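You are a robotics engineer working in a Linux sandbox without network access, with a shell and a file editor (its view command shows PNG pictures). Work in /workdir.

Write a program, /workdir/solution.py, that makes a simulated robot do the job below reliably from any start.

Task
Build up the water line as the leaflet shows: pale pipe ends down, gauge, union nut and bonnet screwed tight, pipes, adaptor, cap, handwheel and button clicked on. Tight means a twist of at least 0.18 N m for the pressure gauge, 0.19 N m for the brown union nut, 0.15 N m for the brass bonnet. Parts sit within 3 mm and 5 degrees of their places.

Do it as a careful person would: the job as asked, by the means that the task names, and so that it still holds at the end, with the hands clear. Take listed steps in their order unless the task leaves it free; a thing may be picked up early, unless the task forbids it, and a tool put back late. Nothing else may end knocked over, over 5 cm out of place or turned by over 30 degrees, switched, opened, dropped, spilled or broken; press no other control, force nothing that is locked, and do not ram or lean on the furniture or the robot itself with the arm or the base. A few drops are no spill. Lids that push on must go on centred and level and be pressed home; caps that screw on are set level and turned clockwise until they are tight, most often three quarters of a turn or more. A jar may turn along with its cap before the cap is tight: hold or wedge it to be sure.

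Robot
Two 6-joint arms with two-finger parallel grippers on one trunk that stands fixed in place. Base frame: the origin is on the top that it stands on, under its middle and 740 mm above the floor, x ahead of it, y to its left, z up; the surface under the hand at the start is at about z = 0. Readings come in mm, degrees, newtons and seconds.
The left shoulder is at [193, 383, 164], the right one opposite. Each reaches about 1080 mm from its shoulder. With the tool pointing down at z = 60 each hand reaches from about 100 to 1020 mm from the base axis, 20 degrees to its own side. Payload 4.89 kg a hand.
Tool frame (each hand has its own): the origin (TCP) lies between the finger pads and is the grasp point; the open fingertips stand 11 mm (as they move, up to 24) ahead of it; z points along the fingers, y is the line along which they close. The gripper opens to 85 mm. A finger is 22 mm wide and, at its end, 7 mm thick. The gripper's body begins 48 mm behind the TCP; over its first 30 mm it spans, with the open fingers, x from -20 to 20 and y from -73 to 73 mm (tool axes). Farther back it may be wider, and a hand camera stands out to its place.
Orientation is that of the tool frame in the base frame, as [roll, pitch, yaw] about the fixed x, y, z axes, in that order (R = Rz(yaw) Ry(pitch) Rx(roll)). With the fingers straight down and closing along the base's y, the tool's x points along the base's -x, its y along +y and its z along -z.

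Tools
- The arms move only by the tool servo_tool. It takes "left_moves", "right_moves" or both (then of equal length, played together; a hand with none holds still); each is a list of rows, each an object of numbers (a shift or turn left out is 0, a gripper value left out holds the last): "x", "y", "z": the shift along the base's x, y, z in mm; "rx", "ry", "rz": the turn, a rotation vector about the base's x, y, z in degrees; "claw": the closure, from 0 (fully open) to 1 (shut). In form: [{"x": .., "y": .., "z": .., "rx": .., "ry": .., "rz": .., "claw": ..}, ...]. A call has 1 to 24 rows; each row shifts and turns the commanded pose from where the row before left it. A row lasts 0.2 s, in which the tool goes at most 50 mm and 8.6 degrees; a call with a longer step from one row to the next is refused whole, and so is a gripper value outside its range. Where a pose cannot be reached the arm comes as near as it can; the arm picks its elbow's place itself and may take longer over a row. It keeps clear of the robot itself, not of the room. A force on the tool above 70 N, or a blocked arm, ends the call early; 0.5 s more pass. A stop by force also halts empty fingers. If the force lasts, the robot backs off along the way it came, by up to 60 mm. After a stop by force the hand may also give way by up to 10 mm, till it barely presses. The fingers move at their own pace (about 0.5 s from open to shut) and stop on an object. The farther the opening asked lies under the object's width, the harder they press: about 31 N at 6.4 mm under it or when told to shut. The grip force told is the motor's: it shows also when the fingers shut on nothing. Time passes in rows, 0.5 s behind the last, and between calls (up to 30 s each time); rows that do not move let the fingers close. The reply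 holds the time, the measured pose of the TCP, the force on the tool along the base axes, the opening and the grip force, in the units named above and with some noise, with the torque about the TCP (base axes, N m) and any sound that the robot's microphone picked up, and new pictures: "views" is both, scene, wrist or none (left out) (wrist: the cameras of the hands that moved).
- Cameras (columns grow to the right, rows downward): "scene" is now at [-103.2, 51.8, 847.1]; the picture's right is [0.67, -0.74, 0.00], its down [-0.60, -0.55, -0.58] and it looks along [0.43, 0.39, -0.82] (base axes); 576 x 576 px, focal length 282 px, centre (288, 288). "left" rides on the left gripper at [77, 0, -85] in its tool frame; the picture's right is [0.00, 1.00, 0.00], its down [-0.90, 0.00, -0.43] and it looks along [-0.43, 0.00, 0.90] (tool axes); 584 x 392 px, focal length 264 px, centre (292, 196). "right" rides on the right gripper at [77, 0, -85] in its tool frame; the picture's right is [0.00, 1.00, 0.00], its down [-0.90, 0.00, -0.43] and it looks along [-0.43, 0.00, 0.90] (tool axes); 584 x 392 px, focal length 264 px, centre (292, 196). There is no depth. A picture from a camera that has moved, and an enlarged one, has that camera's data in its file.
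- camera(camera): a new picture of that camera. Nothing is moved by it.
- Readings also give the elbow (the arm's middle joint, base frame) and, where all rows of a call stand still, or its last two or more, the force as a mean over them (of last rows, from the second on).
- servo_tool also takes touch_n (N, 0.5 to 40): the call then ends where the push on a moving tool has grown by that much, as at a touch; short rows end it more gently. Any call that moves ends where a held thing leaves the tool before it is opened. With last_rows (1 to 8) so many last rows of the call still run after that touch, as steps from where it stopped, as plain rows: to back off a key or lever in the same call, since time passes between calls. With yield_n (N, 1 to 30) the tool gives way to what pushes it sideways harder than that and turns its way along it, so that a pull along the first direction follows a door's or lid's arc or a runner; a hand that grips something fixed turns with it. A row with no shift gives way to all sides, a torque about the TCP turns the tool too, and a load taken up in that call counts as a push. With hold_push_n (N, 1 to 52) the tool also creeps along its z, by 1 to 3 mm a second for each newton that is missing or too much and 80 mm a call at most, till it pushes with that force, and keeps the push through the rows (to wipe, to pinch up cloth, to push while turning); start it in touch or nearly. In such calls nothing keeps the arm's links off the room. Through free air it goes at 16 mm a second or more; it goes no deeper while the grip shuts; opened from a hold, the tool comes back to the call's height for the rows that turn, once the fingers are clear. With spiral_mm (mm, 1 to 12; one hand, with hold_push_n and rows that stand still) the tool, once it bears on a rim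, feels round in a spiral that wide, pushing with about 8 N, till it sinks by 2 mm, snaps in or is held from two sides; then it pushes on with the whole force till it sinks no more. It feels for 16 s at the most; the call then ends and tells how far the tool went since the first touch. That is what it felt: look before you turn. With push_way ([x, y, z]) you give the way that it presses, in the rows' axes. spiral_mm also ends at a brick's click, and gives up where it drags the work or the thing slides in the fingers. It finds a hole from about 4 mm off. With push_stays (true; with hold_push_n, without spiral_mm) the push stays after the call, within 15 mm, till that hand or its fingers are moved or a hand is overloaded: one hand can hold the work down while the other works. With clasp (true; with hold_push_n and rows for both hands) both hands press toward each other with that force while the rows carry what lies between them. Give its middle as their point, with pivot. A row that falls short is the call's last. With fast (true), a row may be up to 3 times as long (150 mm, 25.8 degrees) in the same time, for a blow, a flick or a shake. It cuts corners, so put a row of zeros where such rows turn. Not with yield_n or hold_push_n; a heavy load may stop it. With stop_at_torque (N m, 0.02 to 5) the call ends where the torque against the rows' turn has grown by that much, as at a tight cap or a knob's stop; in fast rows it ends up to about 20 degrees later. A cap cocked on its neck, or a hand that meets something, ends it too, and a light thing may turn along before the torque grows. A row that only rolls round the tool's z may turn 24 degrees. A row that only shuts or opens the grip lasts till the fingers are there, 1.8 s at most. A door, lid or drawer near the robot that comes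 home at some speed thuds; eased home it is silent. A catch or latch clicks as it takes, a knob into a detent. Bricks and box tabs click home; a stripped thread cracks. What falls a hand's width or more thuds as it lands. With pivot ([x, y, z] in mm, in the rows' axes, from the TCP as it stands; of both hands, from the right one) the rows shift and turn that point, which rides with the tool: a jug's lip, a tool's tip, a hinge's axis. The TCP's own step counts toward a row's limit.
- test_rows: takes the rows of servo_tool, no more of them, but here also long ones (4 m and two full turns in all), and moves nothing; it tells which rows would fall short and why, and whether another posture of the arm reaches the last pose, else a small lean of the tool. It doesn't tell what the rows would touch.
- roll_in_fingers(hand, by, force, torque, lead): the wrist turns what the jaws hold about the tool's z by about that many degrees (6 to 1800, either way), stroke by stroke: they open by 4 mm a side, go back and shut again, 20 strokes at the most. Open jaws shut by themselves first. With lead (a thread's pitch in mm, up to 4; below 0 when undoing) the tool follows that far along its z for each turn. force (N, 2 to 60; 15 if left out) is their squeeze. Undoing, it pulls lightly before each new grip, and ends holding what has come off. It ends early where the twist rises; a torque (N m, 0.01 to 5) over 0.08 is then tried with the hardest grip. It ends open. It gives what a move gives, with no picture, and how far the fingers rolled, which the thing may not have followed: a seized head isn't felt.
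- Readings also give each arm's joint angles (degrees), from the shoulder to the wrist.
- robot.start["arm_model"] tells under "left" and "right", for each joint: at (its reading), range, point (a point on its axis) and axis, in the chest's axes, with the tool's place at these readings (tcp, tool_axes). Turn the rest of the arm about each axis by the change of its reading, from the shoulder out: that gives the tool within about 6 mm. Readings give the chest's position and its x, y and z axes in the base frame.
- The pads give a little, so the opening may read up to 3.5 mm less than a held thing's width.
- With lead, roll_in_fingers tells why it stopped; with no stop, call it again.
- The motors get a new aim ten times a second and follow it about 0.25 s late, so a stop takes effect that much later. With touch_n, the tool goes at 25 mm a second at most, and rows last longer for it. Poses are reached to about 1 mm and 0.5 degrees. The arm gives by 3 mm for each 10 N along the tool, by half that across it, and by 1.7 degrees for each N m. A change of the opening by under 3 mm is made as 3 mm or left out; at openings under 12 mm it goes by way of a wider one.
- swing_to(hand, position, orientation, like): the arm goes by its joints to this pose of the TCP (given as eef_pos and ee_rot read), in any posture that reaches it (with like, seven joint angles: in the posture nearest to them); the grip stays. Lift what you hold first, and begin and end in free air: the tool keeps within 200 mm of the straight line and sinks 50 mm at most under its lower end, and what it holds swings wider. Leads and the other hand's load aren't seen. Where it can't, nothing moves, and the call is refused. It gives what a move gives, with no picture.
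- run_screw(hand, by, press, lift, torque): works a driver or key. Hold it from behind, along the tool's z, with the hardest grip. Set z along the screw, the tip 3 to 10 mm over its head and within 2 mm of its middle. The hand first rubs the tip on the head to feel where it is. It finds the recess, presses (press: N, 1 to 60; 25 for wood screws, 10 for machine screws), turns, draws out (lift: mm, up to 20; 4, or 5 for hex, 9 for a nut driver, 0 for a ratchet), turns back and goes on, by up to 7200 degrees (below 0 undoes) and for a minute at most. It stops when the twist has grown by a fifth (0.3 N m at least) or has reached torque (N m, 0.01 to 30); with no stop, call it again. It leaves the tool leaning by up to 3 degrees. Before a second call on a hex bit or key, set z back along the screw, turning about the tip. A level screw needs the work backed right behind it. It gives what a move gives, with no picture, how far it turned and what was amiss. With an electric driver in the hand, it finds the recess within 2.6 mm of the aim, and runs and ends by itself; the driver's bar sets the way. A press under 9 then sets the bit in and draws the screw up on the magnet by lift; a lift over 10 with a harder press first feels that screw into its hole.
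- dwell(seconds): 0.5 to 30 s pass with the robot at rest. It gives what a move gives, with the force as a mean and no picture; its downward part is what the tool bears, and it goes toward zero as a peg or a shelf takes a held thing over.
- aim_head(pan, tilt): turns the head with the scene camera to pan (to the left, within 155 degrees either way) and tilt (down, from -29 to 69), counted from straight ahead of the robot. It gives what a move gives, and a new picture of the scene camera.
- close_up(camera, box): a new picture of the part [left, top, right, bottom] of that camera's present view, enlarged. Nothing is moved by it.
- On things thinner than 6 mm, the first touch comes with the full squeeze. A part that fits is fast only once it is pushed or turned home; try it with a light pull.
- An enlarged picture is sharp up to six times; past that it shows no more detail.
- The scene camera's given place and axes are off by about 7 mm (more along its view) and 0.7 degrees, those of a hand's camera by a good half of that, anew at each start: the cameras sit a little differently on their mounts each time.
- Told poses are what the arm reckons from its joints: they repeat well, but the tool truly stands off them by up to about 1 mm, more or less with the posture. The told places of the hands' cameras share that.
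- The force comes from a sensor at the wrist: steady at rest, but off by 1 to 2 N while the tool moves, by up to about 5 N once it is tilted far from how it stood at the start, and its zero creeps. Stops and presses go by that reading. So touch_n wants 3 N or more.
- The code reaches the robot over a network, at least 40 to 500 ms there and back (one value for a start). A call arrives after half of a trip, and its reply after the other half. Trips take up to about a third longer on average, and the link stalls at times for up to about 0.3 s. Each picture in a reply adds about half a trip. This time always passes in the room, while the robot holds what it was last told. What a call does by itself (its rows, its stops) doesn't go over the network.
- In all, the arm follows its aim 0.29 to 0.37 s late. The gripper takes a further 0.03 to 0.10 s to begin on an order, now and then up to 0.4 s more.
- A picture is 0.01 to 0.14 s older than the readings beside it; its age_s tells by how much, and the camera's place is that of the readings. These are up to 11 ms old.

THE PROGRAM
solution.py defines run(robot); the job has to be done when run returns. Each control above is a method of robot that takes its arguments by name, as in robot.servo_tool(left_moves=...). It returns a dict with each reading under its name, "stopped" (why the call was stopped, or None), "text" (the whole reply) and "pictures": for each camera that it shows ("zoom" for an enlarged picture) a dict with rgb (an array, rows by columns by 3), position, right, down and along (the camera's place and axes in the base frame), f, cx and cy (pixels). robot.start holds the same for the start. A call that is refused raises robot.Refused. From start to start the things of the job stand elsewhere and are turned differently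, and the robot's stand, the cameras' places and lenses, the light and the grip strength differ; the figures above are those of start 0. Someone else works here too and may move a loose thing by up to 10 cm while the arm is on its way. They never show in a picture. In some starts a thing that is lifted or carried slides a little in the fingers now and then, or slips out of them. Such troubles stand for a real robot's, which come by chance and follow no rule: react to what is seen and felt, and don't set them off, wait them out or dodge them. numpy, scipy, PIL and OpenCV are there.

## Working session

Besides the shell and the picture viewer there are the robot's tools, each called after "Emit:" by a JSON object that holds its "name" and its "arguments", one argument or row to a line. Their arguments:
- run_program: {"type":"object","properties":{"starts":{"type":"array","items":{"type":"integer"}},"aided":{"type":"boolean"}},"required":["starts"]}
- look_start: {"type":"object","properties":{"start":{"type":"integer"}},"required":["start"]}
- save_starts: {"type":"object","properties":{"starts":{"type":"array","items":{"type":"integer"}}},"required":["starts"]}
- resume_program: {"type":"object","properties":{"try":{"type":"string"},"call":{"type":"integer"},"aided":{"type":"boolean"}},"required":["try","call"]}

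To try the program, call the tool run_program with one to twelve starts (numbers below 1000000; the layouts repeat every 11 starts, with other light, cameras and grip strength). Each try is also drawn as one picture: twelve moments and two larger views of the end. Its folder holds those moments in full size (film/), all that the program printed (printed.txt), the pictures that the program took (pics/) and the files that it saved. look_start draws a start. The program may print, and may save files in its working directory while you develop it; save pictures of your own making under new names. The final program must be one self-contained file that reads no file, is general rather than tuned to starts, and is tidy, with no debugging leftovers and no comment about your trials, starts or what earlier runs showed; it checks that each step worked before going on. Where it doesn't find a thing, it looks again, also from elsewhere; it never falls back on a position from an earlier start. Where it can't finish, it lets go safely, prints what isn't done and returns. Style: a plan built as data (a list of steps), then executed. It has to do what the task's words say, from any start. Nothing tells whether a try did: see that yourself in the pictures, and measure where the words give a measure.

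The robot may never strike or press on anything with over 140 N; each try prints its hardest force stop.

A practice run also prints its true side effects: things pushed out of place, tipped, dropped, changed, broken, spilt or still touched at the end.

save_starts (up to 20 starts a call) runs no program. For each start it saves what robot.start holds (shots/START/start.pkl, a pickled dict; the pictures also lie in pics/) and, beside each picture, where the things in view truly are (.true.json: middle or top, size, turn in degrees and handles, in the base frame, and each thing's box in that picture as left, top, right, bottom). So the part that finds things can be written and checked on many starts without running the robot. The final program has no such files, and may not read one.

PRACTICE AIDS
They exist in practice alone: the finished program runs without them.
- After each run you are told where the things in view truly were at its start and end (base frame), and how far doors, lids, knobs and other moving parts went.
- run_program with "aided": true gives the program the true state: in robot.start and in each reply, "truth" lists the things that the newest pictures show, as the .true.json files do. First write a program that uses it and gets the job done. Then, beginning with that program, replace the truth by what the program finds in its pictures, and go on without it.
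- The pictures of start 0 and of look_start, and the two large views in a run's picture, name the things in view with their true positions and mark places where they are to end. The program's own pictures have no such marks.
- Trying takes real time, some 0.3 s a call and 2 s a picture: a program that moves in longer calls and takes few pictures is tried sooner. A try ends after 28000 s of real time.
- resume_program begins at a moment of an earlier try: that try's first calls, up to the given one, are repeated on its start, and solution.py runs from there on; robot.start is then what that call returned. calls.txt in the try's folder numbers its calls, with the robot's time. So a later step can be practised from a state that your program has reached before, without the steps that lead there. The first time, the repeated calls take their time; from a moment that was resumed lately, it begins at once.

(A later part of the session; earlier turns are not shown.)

```bash
cd /workdir; ls; wc -l src/*.py; ls dev; cat dev/build.sh
```

```text
dev
lst.py
pics
runs
shots
solution.py
src
start0
   125 src/10_head.py
   184 src/20_shape.py
   111 src/30_data.py
   135 src/40_arm.py
   227 src/50_view.py
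   192 src/60_plan.py
   107 src/62_chart.py
    63 src/65_grip.py
   141 src/70_hand.py
   219 src/75_scout.py
   168 src/80_carry.py
   246 src/85_fit.py
    49 src/90_plan.py
  1967 total
build.sh
cal0.py
col.npy
d0.py
draw.py
e1.py
e2.py
e3.py
e4.py
f1.py
fake.py
fitself.py
fitself2.py
grid.py
gt.pkl
kin0.py
lib.py
mont.py
mount5.npy
refine.py
s1.py
s2.py
s3.py
shapes.py
show.py
t1.py
t2.py
t3.py
t4.py
t5.py
v0.py
v1.py
v10.py
v11.py
v2.py
v3.py
v4.py
v5.py
v6.py
v7.py
v8.py
v9.py
x0.py
x1.py
#!/bin/bash
cd /workdir; cat src/*.py "$@" > solution.py; python3 -c "import ast;ast.parse(open('solution.py').read())"; cat src/*.py > dev/lib.py
```

```bash
cd /workdir; cat src/10_head.py src/20_shape.py src/30_data.py
```

```text
"""Builds up the water line of the leaflet with the arm that stands nearest to its manifold.

Every part is a solid of revolution. Its outline serves to find it in the hand camera's pictures, to measure
its pose (on the bench, in the fingers and on the line), to choose grips and to keep the arm clear of it.
Lengths are in mm and angles in degrees. A pose is a 4 x 4 matrix; a part's origin is the middle of the end
that goes down, and its z runs along its axis.
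"""
import heapq
from contextlib import contextmanager
from dataclasses import dataclass
from functools import cache, cached_property
from itertools import islice

import cv2
import numpy as np
from scipy import ndimage
from scipy.optimize import least_squares
from scipy.spatial.transform import Rotation

UP = np.array([0.0, 0.0, 1.0])


class Trouble(Exception):
    """An attempt went wrong; the step looks again and starts over."""


# ---------------------------------------------------------------- poses

def pose(shift=(0, 0, 0), turn=(0, 0, 0)):
    """The pose with this position and this rotation vector."""
    result = np.eye(4)
    result[:3, :3] = Rotation.from_rotvec(turn, degrees=True).as_matrix()
    result[:3, 3] = shift
    return result


def spin(angle):
    return pose(turn=(0, 0, angle))


def pitch(angle):
    return pose(turn=(0, angle, 0))


def along(length):
    return pose((0, 0, length))


def about(centre, angle):
    """The turn about the upright line through a point."""
    return pose(centre) @ spin(angle) @ pose(-centre)


def sites(rows):
    """The upright poses for rows of x, y, z and heading."""
    rows = np.asarray(rows, float)
    frames = np.tile(np.eye(4), (len(rows), 1, 1))
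    frames[:, :3, :3] = Rotation.from_rotvec(rows[:, 3:] * UP, degrees=True).as_matrix()
    frames[:, :3, 3] = rows[:, :3]
    return frames


def invert(frame):
    return np.linalg.inv(frame)


def apply(frame, points):
    return np.asarray(points, float) @ frame[:3, :3].T + frame[:3, 3]


def apply_all(frames, points):
    """The points in each of many poses."""
    return points @ frames[:, :3, :3].swapaxes(1, 2) + frames[:, None, :3, 3]


def placed(frame, edges):
    """Points and directions in a pose."""
    return apply(frame, edges[0]), edges[1] @ frame[:3, :3].T


def difference(start, end):
    """Shift and rotation vector, in base axes, that lead from one pose to another."""
    turn = Rotation.from_matrix(end[:3, :3] @ start[:3, :3].T).as_rotvec(degrees=True)
    return np.r_[end[:3, 3] - start[:3, 3], turn]


def lean(frame):
    """Angle between a pose's z and the vertical."""
    return float(np.degrees(np.arccos(np.clip(frame[2, 2], -1, 1))))


def spun_like(frame, other):
    """A pose, turned about its own z to lie as near as it can to another."""
    between = frame[:3, :3].T @ other[:3, :3]
    return frame @ spin(np.degrees(np.arctan2(between[1, 0] - between[0, 1], between[0, 0] + between[1, 1])))


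def slant(tool):
    """Angle between the fingers and straight down."""
    return 180 - lean(tool)


def norm(vectors):
    return np.linalg.norm(vectors, axis=-1)


def unit(vectors):
    return vectors / np.maximum(norm(vectors), 1e-9)[..., None]


def dot(a, b):
    return np.sum(a * b, axis=-1)


def lattice(*axes):
    """All combinations of the given coordinates, one a row."""
    return np.stack(np.meshgrid(*axes, indexing="ij"), -1).reshape(-1, len(axes)).astype(float)


def segment_distance(points, start, end):
    way = end - start
    share = np.clip(dot(points - start, way) / dot(way, way), 0, 1)
    return norm(points - start - share[..., None] * way)


# ---------------------------------------------------------------- shapes

# How each material differs from the bench in log(red / green), log(blue / green) and log(brightness): mean, spread
COLOURS = (
    ("bench", (0.00, 0.00, 0.00), (0.03, 0.03, 0.25)),
    ("bench", (0.02, -0.01, -0.55), (0.035, 0.035, 0.30)),
    ("brown", (0.45, -0.17, -0.60), (0.06, 0.06, 0.45)),
    ("brown", (0.33, -0.04, -0.03), (0.06, 0.04, 0.18)),
    ("pale", (0.23, 0.00, 0.30), (0.04, 0.05, 0.20)),
    ("blue", (-0.38, 0.46, -0.10), (0.17, 0.09, 0.40)),
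    ("brass", (0.24, -0.41, -0.60), (0.08, 0.12, 0.45)),
    ("brass", (0.21, -0.16, 0.15), (0.04, 0.09, 0.25)),
    ("red", (0.85, -0.02, -0.15), (0.20, 0.07, 0.35)),
    ("orange", (0.52, -0.13, 0.18), (0.10, 0.10, 0.20)),
    ("black", (0.09, 0.10, -0.75), (0.03, 0.04, 0.30)),
    ("white", (0.08, 0.12, 0.55), (0.03, 0.035, 0.18)),
    ("steel", (0.08, 0.08, -0.05), (0.045, 0.055, 0.45)),
    ("wood", (0.25, -0.15, -0.05), (0.035, 0.045, 0.22)),
)
MATERIALS = list(dict.fromkeys(name for name, _, _ in COLOURS))


def revolve(section, angle):
    """Points or vectors (radial, axial) turned about the axis by angles in radians."""
    radial, axial = np.asarray(section, float).T
    return np.stack(np.broadcast_arrays(radial * np.cos(angle), radial * np.sin(angle), axial), -1)


class Shape:
    """A solid of revolution, from its outline: (radius, height, material up to the next corner), anticlockwise.

    rough lists the corners that are truly ribbed or six-sided; their edges are trusted less.
    """

    CELL = 0.2

    def __init__(self, *outline, rough=()):
        self.corners = np.array([corner[:2] for corner in outline], float)
        self.materials = np.array([MATERIALS.index(corner[2]) for corner in outline])
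        self.radius, self.height = self.corners.max(0)
        self.middle = np.array([0, 0, self.height / 2])
        self.reach = float(norm(self.corners - [0, self.height / 2]).max())
        self.faces = list(zip(self.corners, np.roll(self.corners, -1, 0)))
        self.trust = np.where(np.isin(np.arange(len(outline)), rough), 0.3, 1.0)

    @cached_property
    def section(self):
        """Material of each cell of the half section, 0 for air."""
        pixels = np.rint(self.corners / self.CELL + [0, 1]).astype(np.int32)
        size = pixels.max(0)[::-1] + 2
        solid = cv2.fillPoly(np.zeros(size, np.uint8), [pixels], 1)
        skin = np.zeros(size, np.uint8)
        for a, b, material in zip(pixels, np.roll(pixels, -1, 0), self.materials):
            if a[0] + b[0] > 0:
                cv2.line(skin, a.tolist(), b.tolist(), int(material))
        nearest = ndimage.distance_transform_edt(skin == 0, return_distances=False, return_indices=True)
        return skin[tuple(nearest)] * solid

    @cached_property
    def core(self):
        """The half section less a thin skin, so that a surface does not hide itself."""
        return cv2.erode((self.section > 0).astype(np.uint8), np.ones((3, 3), np.uint8))

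    def _look_up(self, table, points):
        row = np.clip(points[..., 2] / self.CELL + 1.5, 0, table.shape[0] - 1).astype(int)
        column = np.minimum(np.hypot(points[..., 0], points[..., 1]) / self.CELL + 0.5, table.shape[1] - 1)
        return table[row, column.astype(int)]

    def cast(self, eye, rays):
        """The material that each ray from the eye meets first, 0 for none."""
        depth = dot(self.middle - eye, rays)[:, None] + np.arange(-self.reach, self.reach, 0.8)
        met = self._look_up(self.section, eye + depth[..., None] * rays[:, None])
        return met[np.arange(len(met)), (met > 0).argmax(1)]

    @cached_property
    def looks(self):
        """How the shape looks from afar, at each five degrees off its axis, on a plane across the line of sight.

        Gives points of a lattice followed by points on edges, the materials at the first (0: the band about the
        outline; -1: tells nothing), and the directions of the second.
        """
        fine, sides = (self.reach + 6) / 22, np.arange(-22, 23)
        across, kept = lattice(sides, sides) * fine, lattice(sides, sides) @ [1, 3] % 10 == 0
        looks = []
        for angle in range(0, 181, 5):
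            frame = pose(self.middle) @ pitch(angle)
            eye = apply(frame, [0, 0, 400])
            met = self.cast(eye, unit(apply(frame, np.c_[across, 0 * kept]) - eye)).astype(np.int32)
            gap = ndimage.distance_transform_edt(met.reshape(len(sides), -1) == 0).ravel() * fine
            points, directions = placed(invert(frame), self.edges(eye))
            some = np.searchsorted(np.cumsum(norm(directions)), np.linspace(0.01, 0.99, 60) * norm(directions).sum())
            points = points[some, :2] / (1 - points[some, 2:] / 400)
            looks.append((np.float32(np.r_[across[kept], points]),
                          np.where((gap == 0) | ((gap > 1.8) & (gap < 6.5)), met, -1)[kept],
                          np.float32(directions[some, :2])))
        return [np.array(series) for series in zip(*looks)]

    @cached_property
    def main(self):
        """The materials that make up a good share of what is seen."""
        areas = np.bincount(self.looks[1][self.looks[1] > 0])
        return np.flatnonzero(areas > 0.15 * areas.sum())

    def look(self, frames, eye, project):
        """The looks in these poses, as they fall in a picture: pixels with materials, and pixels with directions."""
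        middles, axes = frames[:, :3] @ np.r_[self.middle, 1], frames[:, :3, 2]
        sight = unit(eye - middles)
        second = unit(np.cross(axes, sight) + [1e-6, 0, 0])
        centres = project(middles)
        basis = np.float32(np.stack([project(middles + way) - centres for way in (np.cross(second, sight), second)], 1))
        angles = np.degrees(np.arccos(np.clip(dot(axes, sight), -1, 1)))
        points, materials, directions = (series[np.rint(angles / 5).astype(int)] for series in self.looks)
        areas, edges = np.split(np.float32(centres[:, None]) + points @ basis, [materials.shape[1]], 1)
        return areas, materials, edges, directions @ basis

    def hides(self, eye, points):
        steps = np.arange(0.7, 2 * self.reach, 0.7)[:, None]
        return self._look_up(self.core, points[:, None] + steps * unit(eye - points)[:, None]).any(1)

    @cached_property
    def rims(self):
        """Points round each corner, their directions, the normals of the faces there, and which are creases."""
        normals = unit(np.roll(self.corners, -1, 0) - self.corners)[:, ::-1] * [1, -1]
        creases = (dot(normals, np.roll(normals, 1, 0)) < 0.82) | (self.materials != np.roll(self.materials, 1))
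        counts = np.where(self.corners[:, 0] > 0, 24 + 2 * self.corners[:, 0], 0).astype(int)
        corner = np.repeat(np.arange(len(counts)), counts)
        angle = np.concatenate([np.linspace(0, 2 * np.pi, count, endpoint=False) for count in counts])
        faces = np.stack([revolve(normals[corner - 1], angle), revolve(normals[corner], angle)])
        ways = revolve([1, 0], angle + np.pi / 2) * self.trust[corner, None]
        return revolve(self.corners[corner], angle), ways, faces, creases[corner]

    def edges(self, eye):
        """Points and directions (as long as their trust) of the rims and flanks that show as edges from the eye."""
        rims, ways, faces, creases = self.rims
        facing = (dot(faces, eye - rims) > 0).sum(0)
        shown = (facing == 1) | (creases & (facing == 2))
        points, directions = [rims[shown]], [ways[shown]]
        for (start, end), trust in zip(self.faces, np.maximum(self.trust, np.roll(self.trust, -1))):
            widening, rise = end - start
            grazing = (rise * start[0] + widening * (eye[2] - start[1])) / (rise * np.hypot(*eye[:2]) + 1e-9)
            if rise > 1 and start[0] > 0 and abs(grazing) < 1:
                flank = np.linspace(start, end, int(rise / 1.5) + 3)[1:-1]
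                for angle in np.arctan2(eye[1], eye[0]) + np.array([-1, 1]) * np.arccos(grazing):
                    points.append(revolve(flank, angle))
                    directions.append(np.tile(trust * revolve(unit(end - start), angle), (len(flank), 1)))
        points, directions = np.concatenate(points), np.concatenate(directions)
        seen = ~self.hides(eye, points)
        return points[seen], directions[seen]

    def skin(self, spacing):
        """Points all over the surface."""
        rings = np.concatenate([np.linspace(a, b, int(norm(b - a) / spacing) + 2)[:-1] for a, b in self.faces])
        counts = (2 * np.pi * rings[:, 0] / spacing).astype(int) + 1
        angles = [np.linspace(0, 2 * np.pi, count, endpoint=False) for count in counts]
        return revolve(np.repeat(rings, counts, 0), np.concatenate(angles))

    def resting(self, leaning):
        """The pose on a level surface through the origin, with the middle over it and the axis leaning toward x."""
        frame = pitch(leaning) @ pose(-self.middle)
        lowest = frame[2, 3] + np.min(self.corners[:, 1] * frame[2, 2] - self.corners[:, 0] * abs(frame[0, 2]))
        return along(-lowest) @ frame

    @cached_property
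    def weight(self):
        """Height of the centre of mass."""
        row, column = np.nonzero(self.section)
        return np.average((row - 1) * self.CELL, weights=column)

    @cached_property
    def settles(self):
        """For each whole degree of lean, the lean to which the shape falls when it is let go on a level surface."""
        angles = np.radians(np.arange(181))[:, None]
        height = np.max((self.weight - self.corners[:, 1]) * np.cos(angles) + self.corners[:, 0] * np.sin(angles), 1)
        leans = np.arange(181)
        for _ in range(180):
            around = np.clip(leans[:, None] + np.arange(-3, 4), 0, 180)
            leans = around[np.arange(181), height[around].argmin(1)]
        return leans

    @property
    def rests(self):
        return np.unique(self.settles)


# ---------------------------------------------------------------- the kit

@dataclass(frozen=True, eq=False)
class Part:
    name: str
    shape: Shape
    bands: tuple          # where fingers may hold it: (lowest height, highest height, width); the first is for fitting
    tips: float           # the fingertips' height on the part when it is held from above for fitting
    squeeze: float = 85   # how far under its width the jaws are told to shut
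    soft: bool = False    # whether the grip squashes it

    @cached_property
    def skin(self):
        return self.shape.skin(1.4)


def pipe(name, length, tips):
    outline = Shape((11, 0, "pale"), (12.5, 0.5, "pale"), (12.5, 20, "brown"), (12.5, length - 0.2, "brown"),
                    (11, length, "brown"))
    return Part(name, outline, ((2, length - 1, 25),), tips)


LONG_PIPE = pipe("long brown pipe", 85, tips=62)
SHORT_PIPE = pipe("short brown pipe", 52, tips=30)
ADAPTOR = Part("blue adaptor", Shape(
    (12.8, 0, "blue"), (17, 0, "blue"), (16.9, 30, "blue"), (10.2, 30, "brass"), (10, 42.6, "brass"),
    (6, 42.6, "brass"), (6, 18, "blue"), (12.8, 18, "blue"), rough=[2]), ((0, 30, 34),), tips=10)
STRAINER = Part("orange strainer washer", Shape(
    (0, 0, "steel"), (5, 0, "steel"), (5.3, 12.3, "orange"), (9.3, 12.3, "orange"), (9.4, 16, "orange"),
    (3.9, 16, "orange"), (3.9, 12, "black"), (0, 12, "black")), ((12, 16, 18.5),), tips=11, squeeze=3)
GAUGE = Part("pressure gauge", Shape(
    (10, 0, "brass"), (15.4, 0, "brass"), (15.4, 17, "brass"), (6.7, 17, "brass"), (6.7, 24, "black"),
    (24, 24, "black"), (26, 26, "black"), (26.3, 41, "steel"), (26.5, 46, "steel"), (24.5, 46.4, "white"),
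    (0, 46.4, "white"), (0, 14, "brass"), (10, 14, "brass"), rough=[0, 1, 2, 3, 4, 12]), ((26, 46, 52.5),), tips=27)
GASKET = Part("black union gasket", Shape(
    (9, 0, "black"), (12, 0, "black"), (12, 7.2, "black"), (18, 7.2, "black"), (18, 11.2, "black"),
    (8.9, 11, "black")), ((7, 11, 36),), tips=6, squeeze=12, soft=True)
TAIL = Part("brown union tail", Shape(
    (6, 0, "brown"), (8.2, 0, "brown"), (8.5, 5.5, "brown"), (18.5, 5.5, "brown"), (18.5, 9.8, "brown"),
    (16, 10.1, "brown"), (16, 35, "brown"), (12.75, 35, "brown"), (12.75, 17, "brown"), (6, 17, "brown")),
    ((11, 35, 31.5), (5, 10, 37)), tips=16)
NUT = Part("brown union nut", Shape(
    (20.7, 0, "brown"), (26.5, 0, "brown"), (26.6, 20.8, "brown"), (25, 23, "brown"), (16.6, 23, "brown"),
    (16.7, 18.7, "brown"), (20.7, 18.7, "brown"), rough=[1, 2]), ((0, 21, 53),), tips=5)
CAP = Part("white test cap", Shape(
    (12.8, 0, "white"), (16.3, 0, "white"), (16.3, 20.5, "white"), (14.1, 24.2, "white"), (0, 24.2, "white"),
    (0, 19.5, "white"), (12.8, 19.5, "white")), ((0, 22, 32.5),), tips=7)
JUMPER = Part("brass jumper", Shape(
    (0, 0, "red"), (8.6, 0, "red"), (8.7, 3, "brass"), (9, 4.8, "brass"), (3, 5.2, "brass"), (3, 28.8, "brass"),
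    (0, 29, "brass")), ((6, 29, 6), (0, 5, 18)), tips=20)
BONNET = Part("brass bonnet", Shape(
    (4.2, 0, "brass"), (9.7, 0, "brass"), (10, 8, "brass"), (14.1, 8, "brass"), (14.1, 22, "brass"),
    (4.2, 22, "brass"), (4.3, 56.5, "brass"), (0, 56.5, "brass"), (0, 20, "brass"), (4.2, 20, "brass"),
    rough=[3, 4]), ((8, 22, 31), (24, 57, 9)), tips=11)
DOME = Part("chrome cover dome", Shape(
    (24, 0, "steel"), (26.1, 0, "steel"), (25.3, 10, "steel"), (24, 18, "steel"), (17, 22.4, "steel"),
    (5.1, 23, "steel"), (5.1, 20, "steel"), (17, 19.5, "steel"), (22, 17, "steel")), ((0, 11, 52),), tips=2.5)
HANDWHEEL = Part("red handwheel", Shape(
    (4.7, 0, "red"), (8.5, 0, "red"), (8.5, 10, "red"), (23.3, 10, "red"), (23.5, 20, "red"), (22, 22.2, "red"),
    (5.4, 21.6, "red"), (5.4, 16, "red"), (0, 16, "red"), (0, 13, "red"), (4.7, 13, "red"), rough=[3, 4]),
    ((10, 21, 46),), tips=7)
BUTTON = Part("blue index button", Shape(
    (0, 0, "blue"), (4.7, 0, "blue"), (4.7, 4.7, "blue"), (8.4, 4.7, "blue"), (8.5, 11.8, "blue"), (7, 13.4, "blue"),
    (0, 13.4, "blue")), ((5, 12, 17),), tips=6)

PARTS = (LONG_PIPE, SHORT_PIPE, ADAPTOR, STRAINER, GAUGE, GASKET, TAIL, NUT, CAP, JUMPER, BONNET, DOME,
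         HANDWHEEL, BUTTON)


@dataclass(frozen=True, eq=False)
class Port:
    """An upright opening of the manifold, whose origin is on the bench under its middle and whose y runs along it."""
    offset: float
    outer: float
    inner: float

    RIM = 70.2
    middle, reach = np.array([0, 0, RIM]), 20

    @property
    def frame(self):
        return pose((0, self.offset, 0))

    @cached_property
    def shape(self):
        return Shape((self.inner, 0, "brown"), (self.outer, 0, "brown"), (self.outer, self.RIM, "brown"),
                     (self.inner, self.RIM, "brown"))

    def edges(self, eye):
        points, directions = self.shape.edges(eye)
        rim = points[:, 2] == self.RIM
        return points[rim], directions[rim]


VALVE, UNION, TEE = PORTS = Port(-95, 14.6, 10.65), Port(0, 19.1, 12.25), Port(95, 16.3, 12.8)


class Rims:
    """The rims of all three ports, as one model."""
    middle, reach = Port.middle, 115

    @staticmethod
    def edges(eye):
        rims = [placed(port.frame, port.edges(eye - port.frame[:3, 3])) for port in PORTS]
        return [np.concatenate(series) for series in zip(*rims)]


BOARD = (40, 140, 20)      # half width, half length and height of the manifold's board
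RUN = (17, 136, 56)        # the same of the pipe run on it
```

```bash
cd /workdir; cat src/40_arm.py src/50_view.py
```

```text
# ---------------------------------------------------------------- the arm

CAMERA = np.array([77.0, 0.0, -85.0])      # in the tool frame
FINGERS_DOWN = pitch(180)


def fingertips(opening):
    """How far the fingertips stand ahead of the TCP."""
    return float(np.sqrt(57 ** 2 - (opening / 2 - 4.5) ** 2) - 31.5)


def balls(points, radius):
    return np.c_[points, np.full(len(points), radius)]


def pad_points(opening):
    """Points on the two fingers, in the tool frame."""
    half, tip = opening / 2, fingertips(opening)
    pad = lattice(np.linspace(-11, 11, 7), half + np.array([0, 3.5, 7]), tip - np.array([0, 8, 20, 36]))
    back = lattice([-8, -3, 3, 8], [half + 13], tip - np.array([6, 16, 28]))
    finger = np.r_[pad, back]
    return np.r_[finger, finger * [1, -1, 1]]


def hand_balls(opening):
    """Balls (x, y, z, radius) that fill the hand behind the fingers, with its camera, in the tool frame."""
    half, tip = opening / 2, fingertips(opening)
    links = np.array([[0, half + 12, tip - 42], [0, half + 17, tip - 52], [0, 0.7 * half + 27, 0.5 * tip - 66],
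                      [0, 0.45 * half + 37, -80], [0, half / 2 + 6, tip - 58], [0, 20, -62], [0, 0, -62]])
    links = np.r_[links + [7, 0, 0], links - [7, 0, 0]]
    return np.r_[balls(np.r_[links, links * [1, -1, 1]], 14),
                 balls(lattice([0], [0], [-110, -140, -175, -210, -242, -265]), 46),
                 balls(lattice([68, 88], [-12, 12], [-97, -115]), 19),
                 balls(lattice([-43], [-10, 10], [-94, -120]), 19)]


def lowest_of_hand(tool, opening):
    hand = np.r_[hand_balls(opening), balls(pad_points(opening), -2)]
    return float(np.min(apply(tool, hand[:, :3])[:, 2] - hand[:, 3]))


class Arm:
    """Kinematics of one six-joint arm. Joint values come as rows of six; the left arm mirrors the right one."""

    UPPER, FORE, OFFSET, WRIST, TOOL, LINK = 425.0, 392.0, 134.0, 100.0, 242.0, 72.0
    LOW, HIGH = np.array([-165, -80, 12, -60, 18, -171]), np.array([165, 100, 162, 265, 162, 171])
    MAST = np.array([[-65.0, 0, 0], [-90.0, 0, 600]])

    def __init__(self, side, start):
        self.shoulder = np.array(start["chest position"]) + start["arm_model"][side]["point"][0]
        self.mirror = np.array([1, 1 if side == "right" else -1, 1])

    def _links(self, joints):
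        pan, lift, elbow, bend, swing, roll = np.radians(joints).T[..., None]
        ahead = np.c_[np.cos(pan), np.sin(pan), 0 * pan]
        aside = np.cross(UP, ahead)
        dip = lift + elbow - bend
        link = ahead * np.cos(dip) - UP * np.sin(dip)
        z = aside * np.cos(swing) - (UP * np.cos(dip) + ahead * np.sin(dip)) * np.sin(swing)
        x = -link * np.cos(roll) - np.cross(z, link) * np.sin(roll)
        upper = self.UPPER * (ahead * np.sin(lift) + UP * np.cos(lift))
        fore = self.FORE * (ahead * np.sin(lift + elbow) + UP * np.cos(lift + elbow))
        return [vector * self.mirror for vector in (aside, upper, fore, link, x, z)]

    def tool(self, joints):
        """The tool's pose for each row of joint values."""
        aside, upper, fore, link, x, z = self._links(joints)
        tcp = self.shoulder + upper + fore + self.OFFSET * aside + self.WRIST * link + self.TOOL * z
        frames = np.tile(np.eye(4), (len(joints), 1, 1))
        frames[:, :3] = np.stack([x, np.cross(z, x), z, tcp], -1)
        return frames

    def joints(self, frames):
        """Joint values for each tool pose, elbow up; a row of NaN where it is out of reach."""
        frames = np.asarray(frames)
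        x, z = frames[:, :3, 0] * self.mirror, frames[:, :3, 2] * self.mirror
        centre = (frames[:, :3, 3] - self.shoulder) * self.mirror - self.TOOL * z
        with np.errstate(invalid="ignore"):
            span = np.hypot(centre[:, 0], centre[:, 1])
            pan = np.arctan2(centre[:, 1], centre[:, 0]) - np.arcsin(self.OFFSET / span)
            ahead = np.c_[np.cos(pan), np.sin(pan), 0 * pan]
            swing = np.arccos(dot(z, np.cross(UP, ahead)))
            dip = np.arctan2(-dot(z, ahead), -z[:, 2])
            link = ahead * np.cos(dip)[:, None] - UP * np.sin(dip)[:, None]
            out, up = dot(centre - self.WRIST * link, ahead), centre[:, 2] - self.WRIST * link[:, 2]
            elbow = np.arccos((out ** 2 + up ** 2 - self.UPPER ** 2 - self.FORE ** 2) / (2 * self.UPPER * self.FORE))
            lift = np.arctan2(out, up) - np.arctan2(self.FORE * np.sin(elbow), self.UPPER + self.FORE * np.cos(elbow))
            roll = np.arctan2(-dot(x, np.cross(z, link)), -dot(x, link))
            joints = np.degrees(np.c_[pan, lift, elbow, lift + elbow - dip, swing, roll])
            joints[~((joints > self.LOW) & (joints < self.HIGH)).all(1) | (span < self.OFFSET + 20)] = np.nan
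        return joints

    def link_balls(self, joints):
        """Centres of balls of the radius LINK that fill the arm from the elbow to the wrist."""
        aside, upper, fore, link = self._links(joints)[:4]
        shares = [(0, 138, 0), (0, 60, 0), (0, 0, 0), (0.2, 0, 0), (0.4, 0, 0), (0.6, 0, 0), (0.8, 0, 0),
                  (1.03, -10, 0), (1, 60, 0), (1, 134, -20), (1, 134, 40)]
        return np.stack([self.shoulder + upper + a * fore + b * aside + c * link for a, b, c in shares], 1)

    def body(self, joints, opening):
        """Balls (x, y, z, radius) that fill the whole arm in one posture."""
        aside, upper = (vector[0] for vector in self._links([joints])[:2])
        near = [self.shoulder + a * upper + b * aside for a, b in np.r_[[[0, 0], [0, 70]], lattice([0, 0.25, 0.5, 0.75], [138])]]
        hand = np.r_[hand_balls(opening), balls(pad_points(opening), 3)]
        hand[:, :3] = apply(self.tool([joints])[0], hand[:, :3])
        return np.r_[balls(np.r_[near, self.link_balls([joints])[0]], self.LINK + 10), hand]

    def covers(self, joints, points):
        """Which of the points (one list for each row of joint values) lie in the base, shoulder or upper arm."""
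        aside, upper = (vector[:, None] for vector in self._links(joints)[:2])
        root = self.shoulder + 138 * aside
        return (segment_distance(points, self.shoulder * [1, 1, 0], self.shoulder) < 78) \
            | (segment_distance(points, self.shoulder, root) < 72) | (segment_distance(points, root, root + upper) < 72)

    def self_gap(self, joints, opening):
        """How much nearer the controller lets the arm come to the robot's own body."""
        aside, upper, fore, link, x, z = (vector[:, None] for vector in self._links(joints))
        wrist = self.shoulder + upper + fore + self.OFFSET * aside
        hand = np.array([[0, opening / 2 + 2, 2, 25], [0, -opening / 2 - 2, 2, 25], [84, 0, -102, 23],
                         [0, opening / 5 + 33, -53, 37], [0, -opening / 5 - 33, -53, 37], [0, 0, -150, 47],
                         [0, 0, -215, 47], [0, 0, -280, 47], [-43, 0, -110, 21]])
        centres = wrist + self.WRIST * link + hand[:, :1] * x + hand[:, 1:2] * np.cross(z, x) \
            + (self.TOOL + hand[:, 2:3]) * z
        centres = np.concatenate([centres, wrist + np.array([[13], [94]]) * link], 1)
        radii = np.r_[hand[:, 3], 75, 75]
        root = self.shoulder + 136 * aside
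        body = np.minimum(segment_distance(centres, root, root + upper) - 78.5,
                          segment_distance(centres, self.shoulder * [1, 1, 0], self.shoulder) - 89)
        body = np.minimum(body, segment_distance(centres, *self.MAST) - 50) - radii
        forearm = segment_distance(centres[:, :5], self.shoulder + upper, self.shoulder + upper + fore) - 50 - radii[:5]
        elbow = self.shoulder + upper + np.array([[0], [70], [140]]) * aside
        mast = segment_distance(np.concatenate([elbow, elbow[:, 2:] - 0.3 * upper], 1), *self.MAST) - 90
        return np.concatenate([body, forearm, mast], 1).min(1)


# ---------------------------------------------------------------- pictures

def behind_fingers(tool, opening, eye, points):
    """Which points the fingers and their links hide from the eye, or nearly."""
    half, tip = opening / 2, fingertips(opening)
    eye, points = apply(invert(tool), eye), apply(invert(tool), points)
    hidden = np.zeros(len(points), bool)
    for box in ([(-12, half - 1, tip - 45), (12, half + 14, tip + 1)],
                [(-21, half - 6, -90), (21, half + 36, tip - 38)], [(-24, -1, -90), (24, 45, -46)]):
        for side in (1, -1):
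            with np.errstate(divide="ignore", invalid="ignore"):
                cuts = (np.array(box)[:, None] * [1, side, 1] - eye) / (points - eye)
            enter, leave = cuts.min(0).max(1), cuts.max(0).min(1)
            hidden |= (enter < leave) & (enter < 1)
    return hidden


class Lens:
    """A hand camera's pose and optics, with the fingers that stand in front of it."""

    def __init__(self, frame, focal, centre, size, tool, opening):
        self.frame, self.focal, self.centre, self.size = frame, focal, centre, size
        self.tool, self.opening = tool, opening

    @property
    def eye(self):
        return self.frame[:3, 3]

    def project(self, points):
        local = (points - self.eye) @ self.frame[:3, :3]
        return self.centre + self.focal * local[..., :2] / np.maximum(local[..., 2:], 1)

    def rays(self, pixels):
        return unit(np.c_[(pixels - self.centre) / self.focal, np.ones(len(pixels))]) @ self.frame[:3, :3].T

    def scale(self, points):
        """Pixels to the millimetre at these points."""
        return self.focal / np.maximum((points - self.eye) @ self.frame[:3, 2], 1)

    def within(self, pixels):
        return ((pixels > 2) & (pixels < self.size - 3)).all(-1)

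    def sees(self, points):
        return self.within(self.project(points)) & ~behind_fingers(self.tool, self.opening, self.eye, points)


class View(Lens):
    """A picture of a hand camera."""

    def __init__(self, picture, mount, tool, opening):
        axes = Rotation.from_matrix(np.column_stack([picture["right"], picture["down"], picture["along"]]))
        self.told = pose(picture["position"], axes.as_rotvec(degrees=True))
        self.rgb, self.widened, self.fits = picture["rgb"], {}, None
        centre = np.array([picture["cx"], picture["cy"]]) - 0.5
        super().__init__(self.told @ mount, picture["f"], centre, np.array(self.rgb.shape[1::-1]), tool, opening)

    @cached_property
    def smooth(self):
        return cv2.GaussianBlur(self.rgb.astype(np.float32), (0, 0), 0.9)

    @property
    def colours(self):
        red, green, blue = np.moveaxis(np.log(self.smooth + 4), -1, 0)
        return np.stack([red - green, blue - green, (red + green + blue) / 3], -1)

    def find_tone(self, points):
        """The middling hue at these points."""
        return np.median(self.sample(self.colours, self.project(points[self.sees(points)])[:, None])[:, 0, :2], 0)

    def paint(self, tone):
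        """Works out how well each pixel fits each material (0 to 255), given the bench's hue."""
        colours = self.colours
        off = norm(colours[::3, ::3, :2] - tone)
        colours -= np.median(colours[::3, ::3][off <= max(0.05, np.percentile(off, 5))], 0)
        chances = np.zeros((len(MATERIALS), *colours.shape[:2]), np.float32)
        for name, mean, spread in COLOURS:
            offset, layer = (colours - np.float32(mean)) / np.float32(spread), chances[MATERIALS.index(name)]
            np.maximum(layer, float(np.prod(spread)) ** -0.5 / (1 + np.einsum("ijk,ijk->ij", offset, offset) / 5) ** 2, layer)
        rays = self.rays(lattice(*[np.arange(0, side, 4) for side in self.size[::-1]])[:, ::-1])
        free = np.uint8(self.sees(self.eye + 300 * rays) & (rays[:, 2] < -0.3)).reshape(-1, self.size[0] // 4)
        free[-1] = free[:, -1] = 0
        self.fits = np.uint8(255.5 * cv2.resize(free, self.size.tolist()) * chances / np.maximum(chances.max(0), 3))

    def pick(self, layers, layer, pixels):
        """Values from 0 to 1 out of a stack of byte images."""
        column, row = (np.clip(pixels[..., k] + 0.5, 0, int(self.size[k]) - 1).astype(np.int32) for k in (0, 1))
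        return layers.ravel().take((layer * self.size[1] + row) * self.size[0] + column) / np.float32(255)

    def likeness(self, shape, frames, tolerance):
        """How well colours and edges agree with a shape on the bench, in each of these poses (0 to 1)."""
        areas, materials, edges, directions = shape.look(frames, self.eye, self.project)
        fits = self.pick(self.fits, np.maximum(materials, 0), areas)
        spilt = np.max([self.pick(self.fits, material, areas) for material in shape.main], 0) * (1 - fits)
        clear = self.edge_at(edges, directions, tolerance * self.focal / self.eye[2]).mean(1)
        return np.mean(fits, 1, where=materials > 0) * (1 - np.mean(spilt, 1, where=materials == 0)) * clear

    def project_plane(self, image, height):
        """An image of this view as it falls on the bench's cells at some height."""
        optics = np.array([[self.focal, 0, self.centre[0]], [0, self.focal, self.centre[1]], [0, 0, 1]])
        corner = np.r_[Bench.ORIGIN + Bench.CELL / 2, height] - self.eye
        cells = np.column_stack([[0, Bench.CELL, 0], [Bench.CELL, 0, 0], corner])
        return cv2.warpPerspective(image, optics @ self.frame[:3, :3].T @ cells, Bench.SIZE[::-1],
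                                   flags=cv2.WARP_INVERSE_MAP | cv2.INTER_NEAREST)

    @cached_property
    def relief(self):
        """For each of eight directions, how clearly an edge runs across it at each pixel (0 to 1)."""
        dx, dy = (cv2.Sobel(self.smooth, cv2.CV_32F, *order) / 8 for order in ((1, 0), (0, 1)))
        slopes = np.stack([norm(dx * float(np.cos(a)) + dy * float(np.sin(a))) for a in np.arange(8) * np.pi / 8])
        steepest = slopes.max(0)
        return np.uint8((slopes > 0.9 * steepest) * (255 * steepest ** 2 / (steepest ** 2 + 12)))

    def edge_at(self, pixels, directions, reach):
        """How clearly an edge runs in these directions, within some pixels of these."""
        size = 2 * int(reach) + 1
        if size not in self.widened:
            self.widened = dict(list(self.widened.items())[-1:])
            self.widened[size] = np.stack([cv2.dilate(layer, np.ones((size, size))) for layer in self.relief])
        layer = np.rint(np.arctan2(-directions[..., 0], directions[..., 1]) * 8 / np.pi).astype(int) % 8
        return self.pick(self.widened[size], layer, pixels)

    def merit(self, points, directions, shifts, tolerance):
        """How well these edges lie on the picture's edges, within a tolerance, after each of the shifts."""
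        ways = self.project(points + directions) - self.project(points)
        clear = self.edge_at(self.project(points + shifts[:, None]), ways, tolerance * self.scale(points.mean(0)))
        return np.average(clear, 1, norm(directions))

    @staticmethod
    def sample(image, pixels):
        pixels = pixels.astype(np.float32)
        return cv2.remap(image, pixels[..., 0], pixels[..., 1], cv2.INTER_LINEAR, borderMode=cv2.BORDER_REPLICATE)

    def across(self, points, directions):
        """Where edges should lie in the picture, and their normals there."""
        pixels = self.project(points)
        way = unit(self.project(points + 0.05 * directions) - pixels)
        return pixels, np.c_[way[:, 1], -way[:, 0]]

    def match(self, points, directions, distance):
        """The strongest nearby edge for each model point: its pixel, its normal and a weight (0 for none)."""
        pixels, normals = self.across(points, directions)
        reach = max(2, int(distance * self.scale(points.mean(0)) + 0.5))
        line = pixels[:, None] + np.arange(-reach - 2, reach + 3)[:, None] * normals[:, None]
        beside = 1.5 * np.c_[-normals[:, 1], normals[:, 0]][:, None]
        colours = sum(self.sample(self.smooth, line + side * beside) for side in (-1, 0, 1)) / 3
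        contrast = norm(colours[:, 2:] - colours[:, :-2]) / 2
        steps, middle = np.arange(-reach, reach + 1), contrast[:, 1:-1]
        peaks = middle * (middle >= contrast[:, :-2]) * (middle >= contrast[:, 2:]) * np.exp(-(steps / reach) ** 2)
        best = peaks.argmax(1)
        before, peak, after = (contrast[np.arange(len(points)), best + k] for k in range(3))
        offset = steps[best] + np.clip(0.5 * (before - after) / np.minimum(before - 2 * peak + after, -1e-6), -1, 1)
        found = pixels + offset[:, None] * normals
        return found, normals, norm(directions) * (peaks.max(1) > 1.2) * self.within(found) * peak / (peak + 4)

    def misfit(self, points, found, normals, weights):
        """Weighted distances, in mm at the points, between model points and their matched edges."""
        return dot(self.project(points) - found, normals) * weights / self.scale(points)


def visible_edges(model, frame, view, others=()):
    """The model's edges, in its own frame, that neither the fingers nor the other (shape, pose) pairs hide."""
    points, directions = model.edges(apply(invert(frame), view.eye))
    seen = view.sees(apply(frame, points))
    for shape, other in others:
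        seen &= ~shape.hides(apply(invert(other), view.eye), apply(invert(other) @ frame, points))
    return points[seen], directions[seen]


def steps(reach, step):
    """A lattice about zero, out to the reach along each axis."""
    return lattice(*[np.arange(-int(far / step), int(far / step) + 1) * step for far in reach])


def locate(model, views, guess, spread, reach, axes=np.eye(4), others=(), tolerance=0.5):
    """Lays a model's edges on those in the views; gives its pose and the share of its edges that were found.

    The model is shifted along the axes and turned about its middle: spread tells how far each of these six
    values may well lie from the guess (0: not at all), and reach how far they are searched.
    """
    spread, pivot = np.array(spread, float), pose(apply(guess, model.middle) - axes[:3, 3]) @ axes
    free, nominal = spread > 0, invert(pivot) @ guess

    def place(values):
        return pivot @ pose(values[:3], values[3:]) @ nominal

    def oddness(values):
        return 0.012 * np.log1p((values[..., free] / spread[free]) ** 2).sum(-1)

    def search(turn):
        frame, shifts = place(np.r_[0, 0, 0, turn]), steps(reach[:3], 1.7 * tolerance)
        values = np.c_[shifts, np.tile(turn, (len(shifts), 1))]
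        merits = -oddness(values)
        for view in views:
            edges = placed(frame, [half[::2] for half in visible_edges(model, frame, view, others)])
            if len(edges[0]) >= 6:
                merits += view.merit(*edges, shifts @ axes[:3, :3].T, tolerance) / len(views)
        return merits.max(), values[merits.argmax()]

    def refine(values):
        for distance in (2.6 * tolerance, 2 * tolerance, 0.7, 0.6):
            frame = place(values)
            seen = [(view, visible_edges(model, frame, view, others)) for view in views]
            seen = [(view, edges, view.match(*placed(frame, edges), distance))
                    for view, edges in seen if len(edges[0]) >= 12]
            if not seen:
                return values, 0.0

            def misfits(trial):
                values[free] = trial
                moved = place(values)
                return np.concatenate([view.misfit(apply(moved, edges[0]), *match) for view, edges, match in seen])

            def residuals(trial):
                misfit = misfits(trial)
                softened = misfit / (1 + (3 * misfit / distance) ** 2) ** 0.25
                return np.r_[25 * softened * np.sqrt(len(seen) / len(misfit)), trial / spread[free]]

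            left = misfits(least_squares(residuals, values[free], x_scale=spread[free], max_nfev=10).x)
        found = np.abs(left) < 0.4 * np.concatenate([match[2] for _, _, match in seen])
        return values, np.average(found, weights=np.concatenate([norm(edges[1]) for _, edges, _ in seen]))

    turns = steps(reach[3:], np.degrees(2.5 * tolerance / model.reach))
    starts = sorted(map(search, turns), key=lambda start: -start[0])[:3]
    values, support = max((refine(values) for _, values in starts), key=lambda end: end[1] - oddness(end[0]))
    return place(values), float(support)
```

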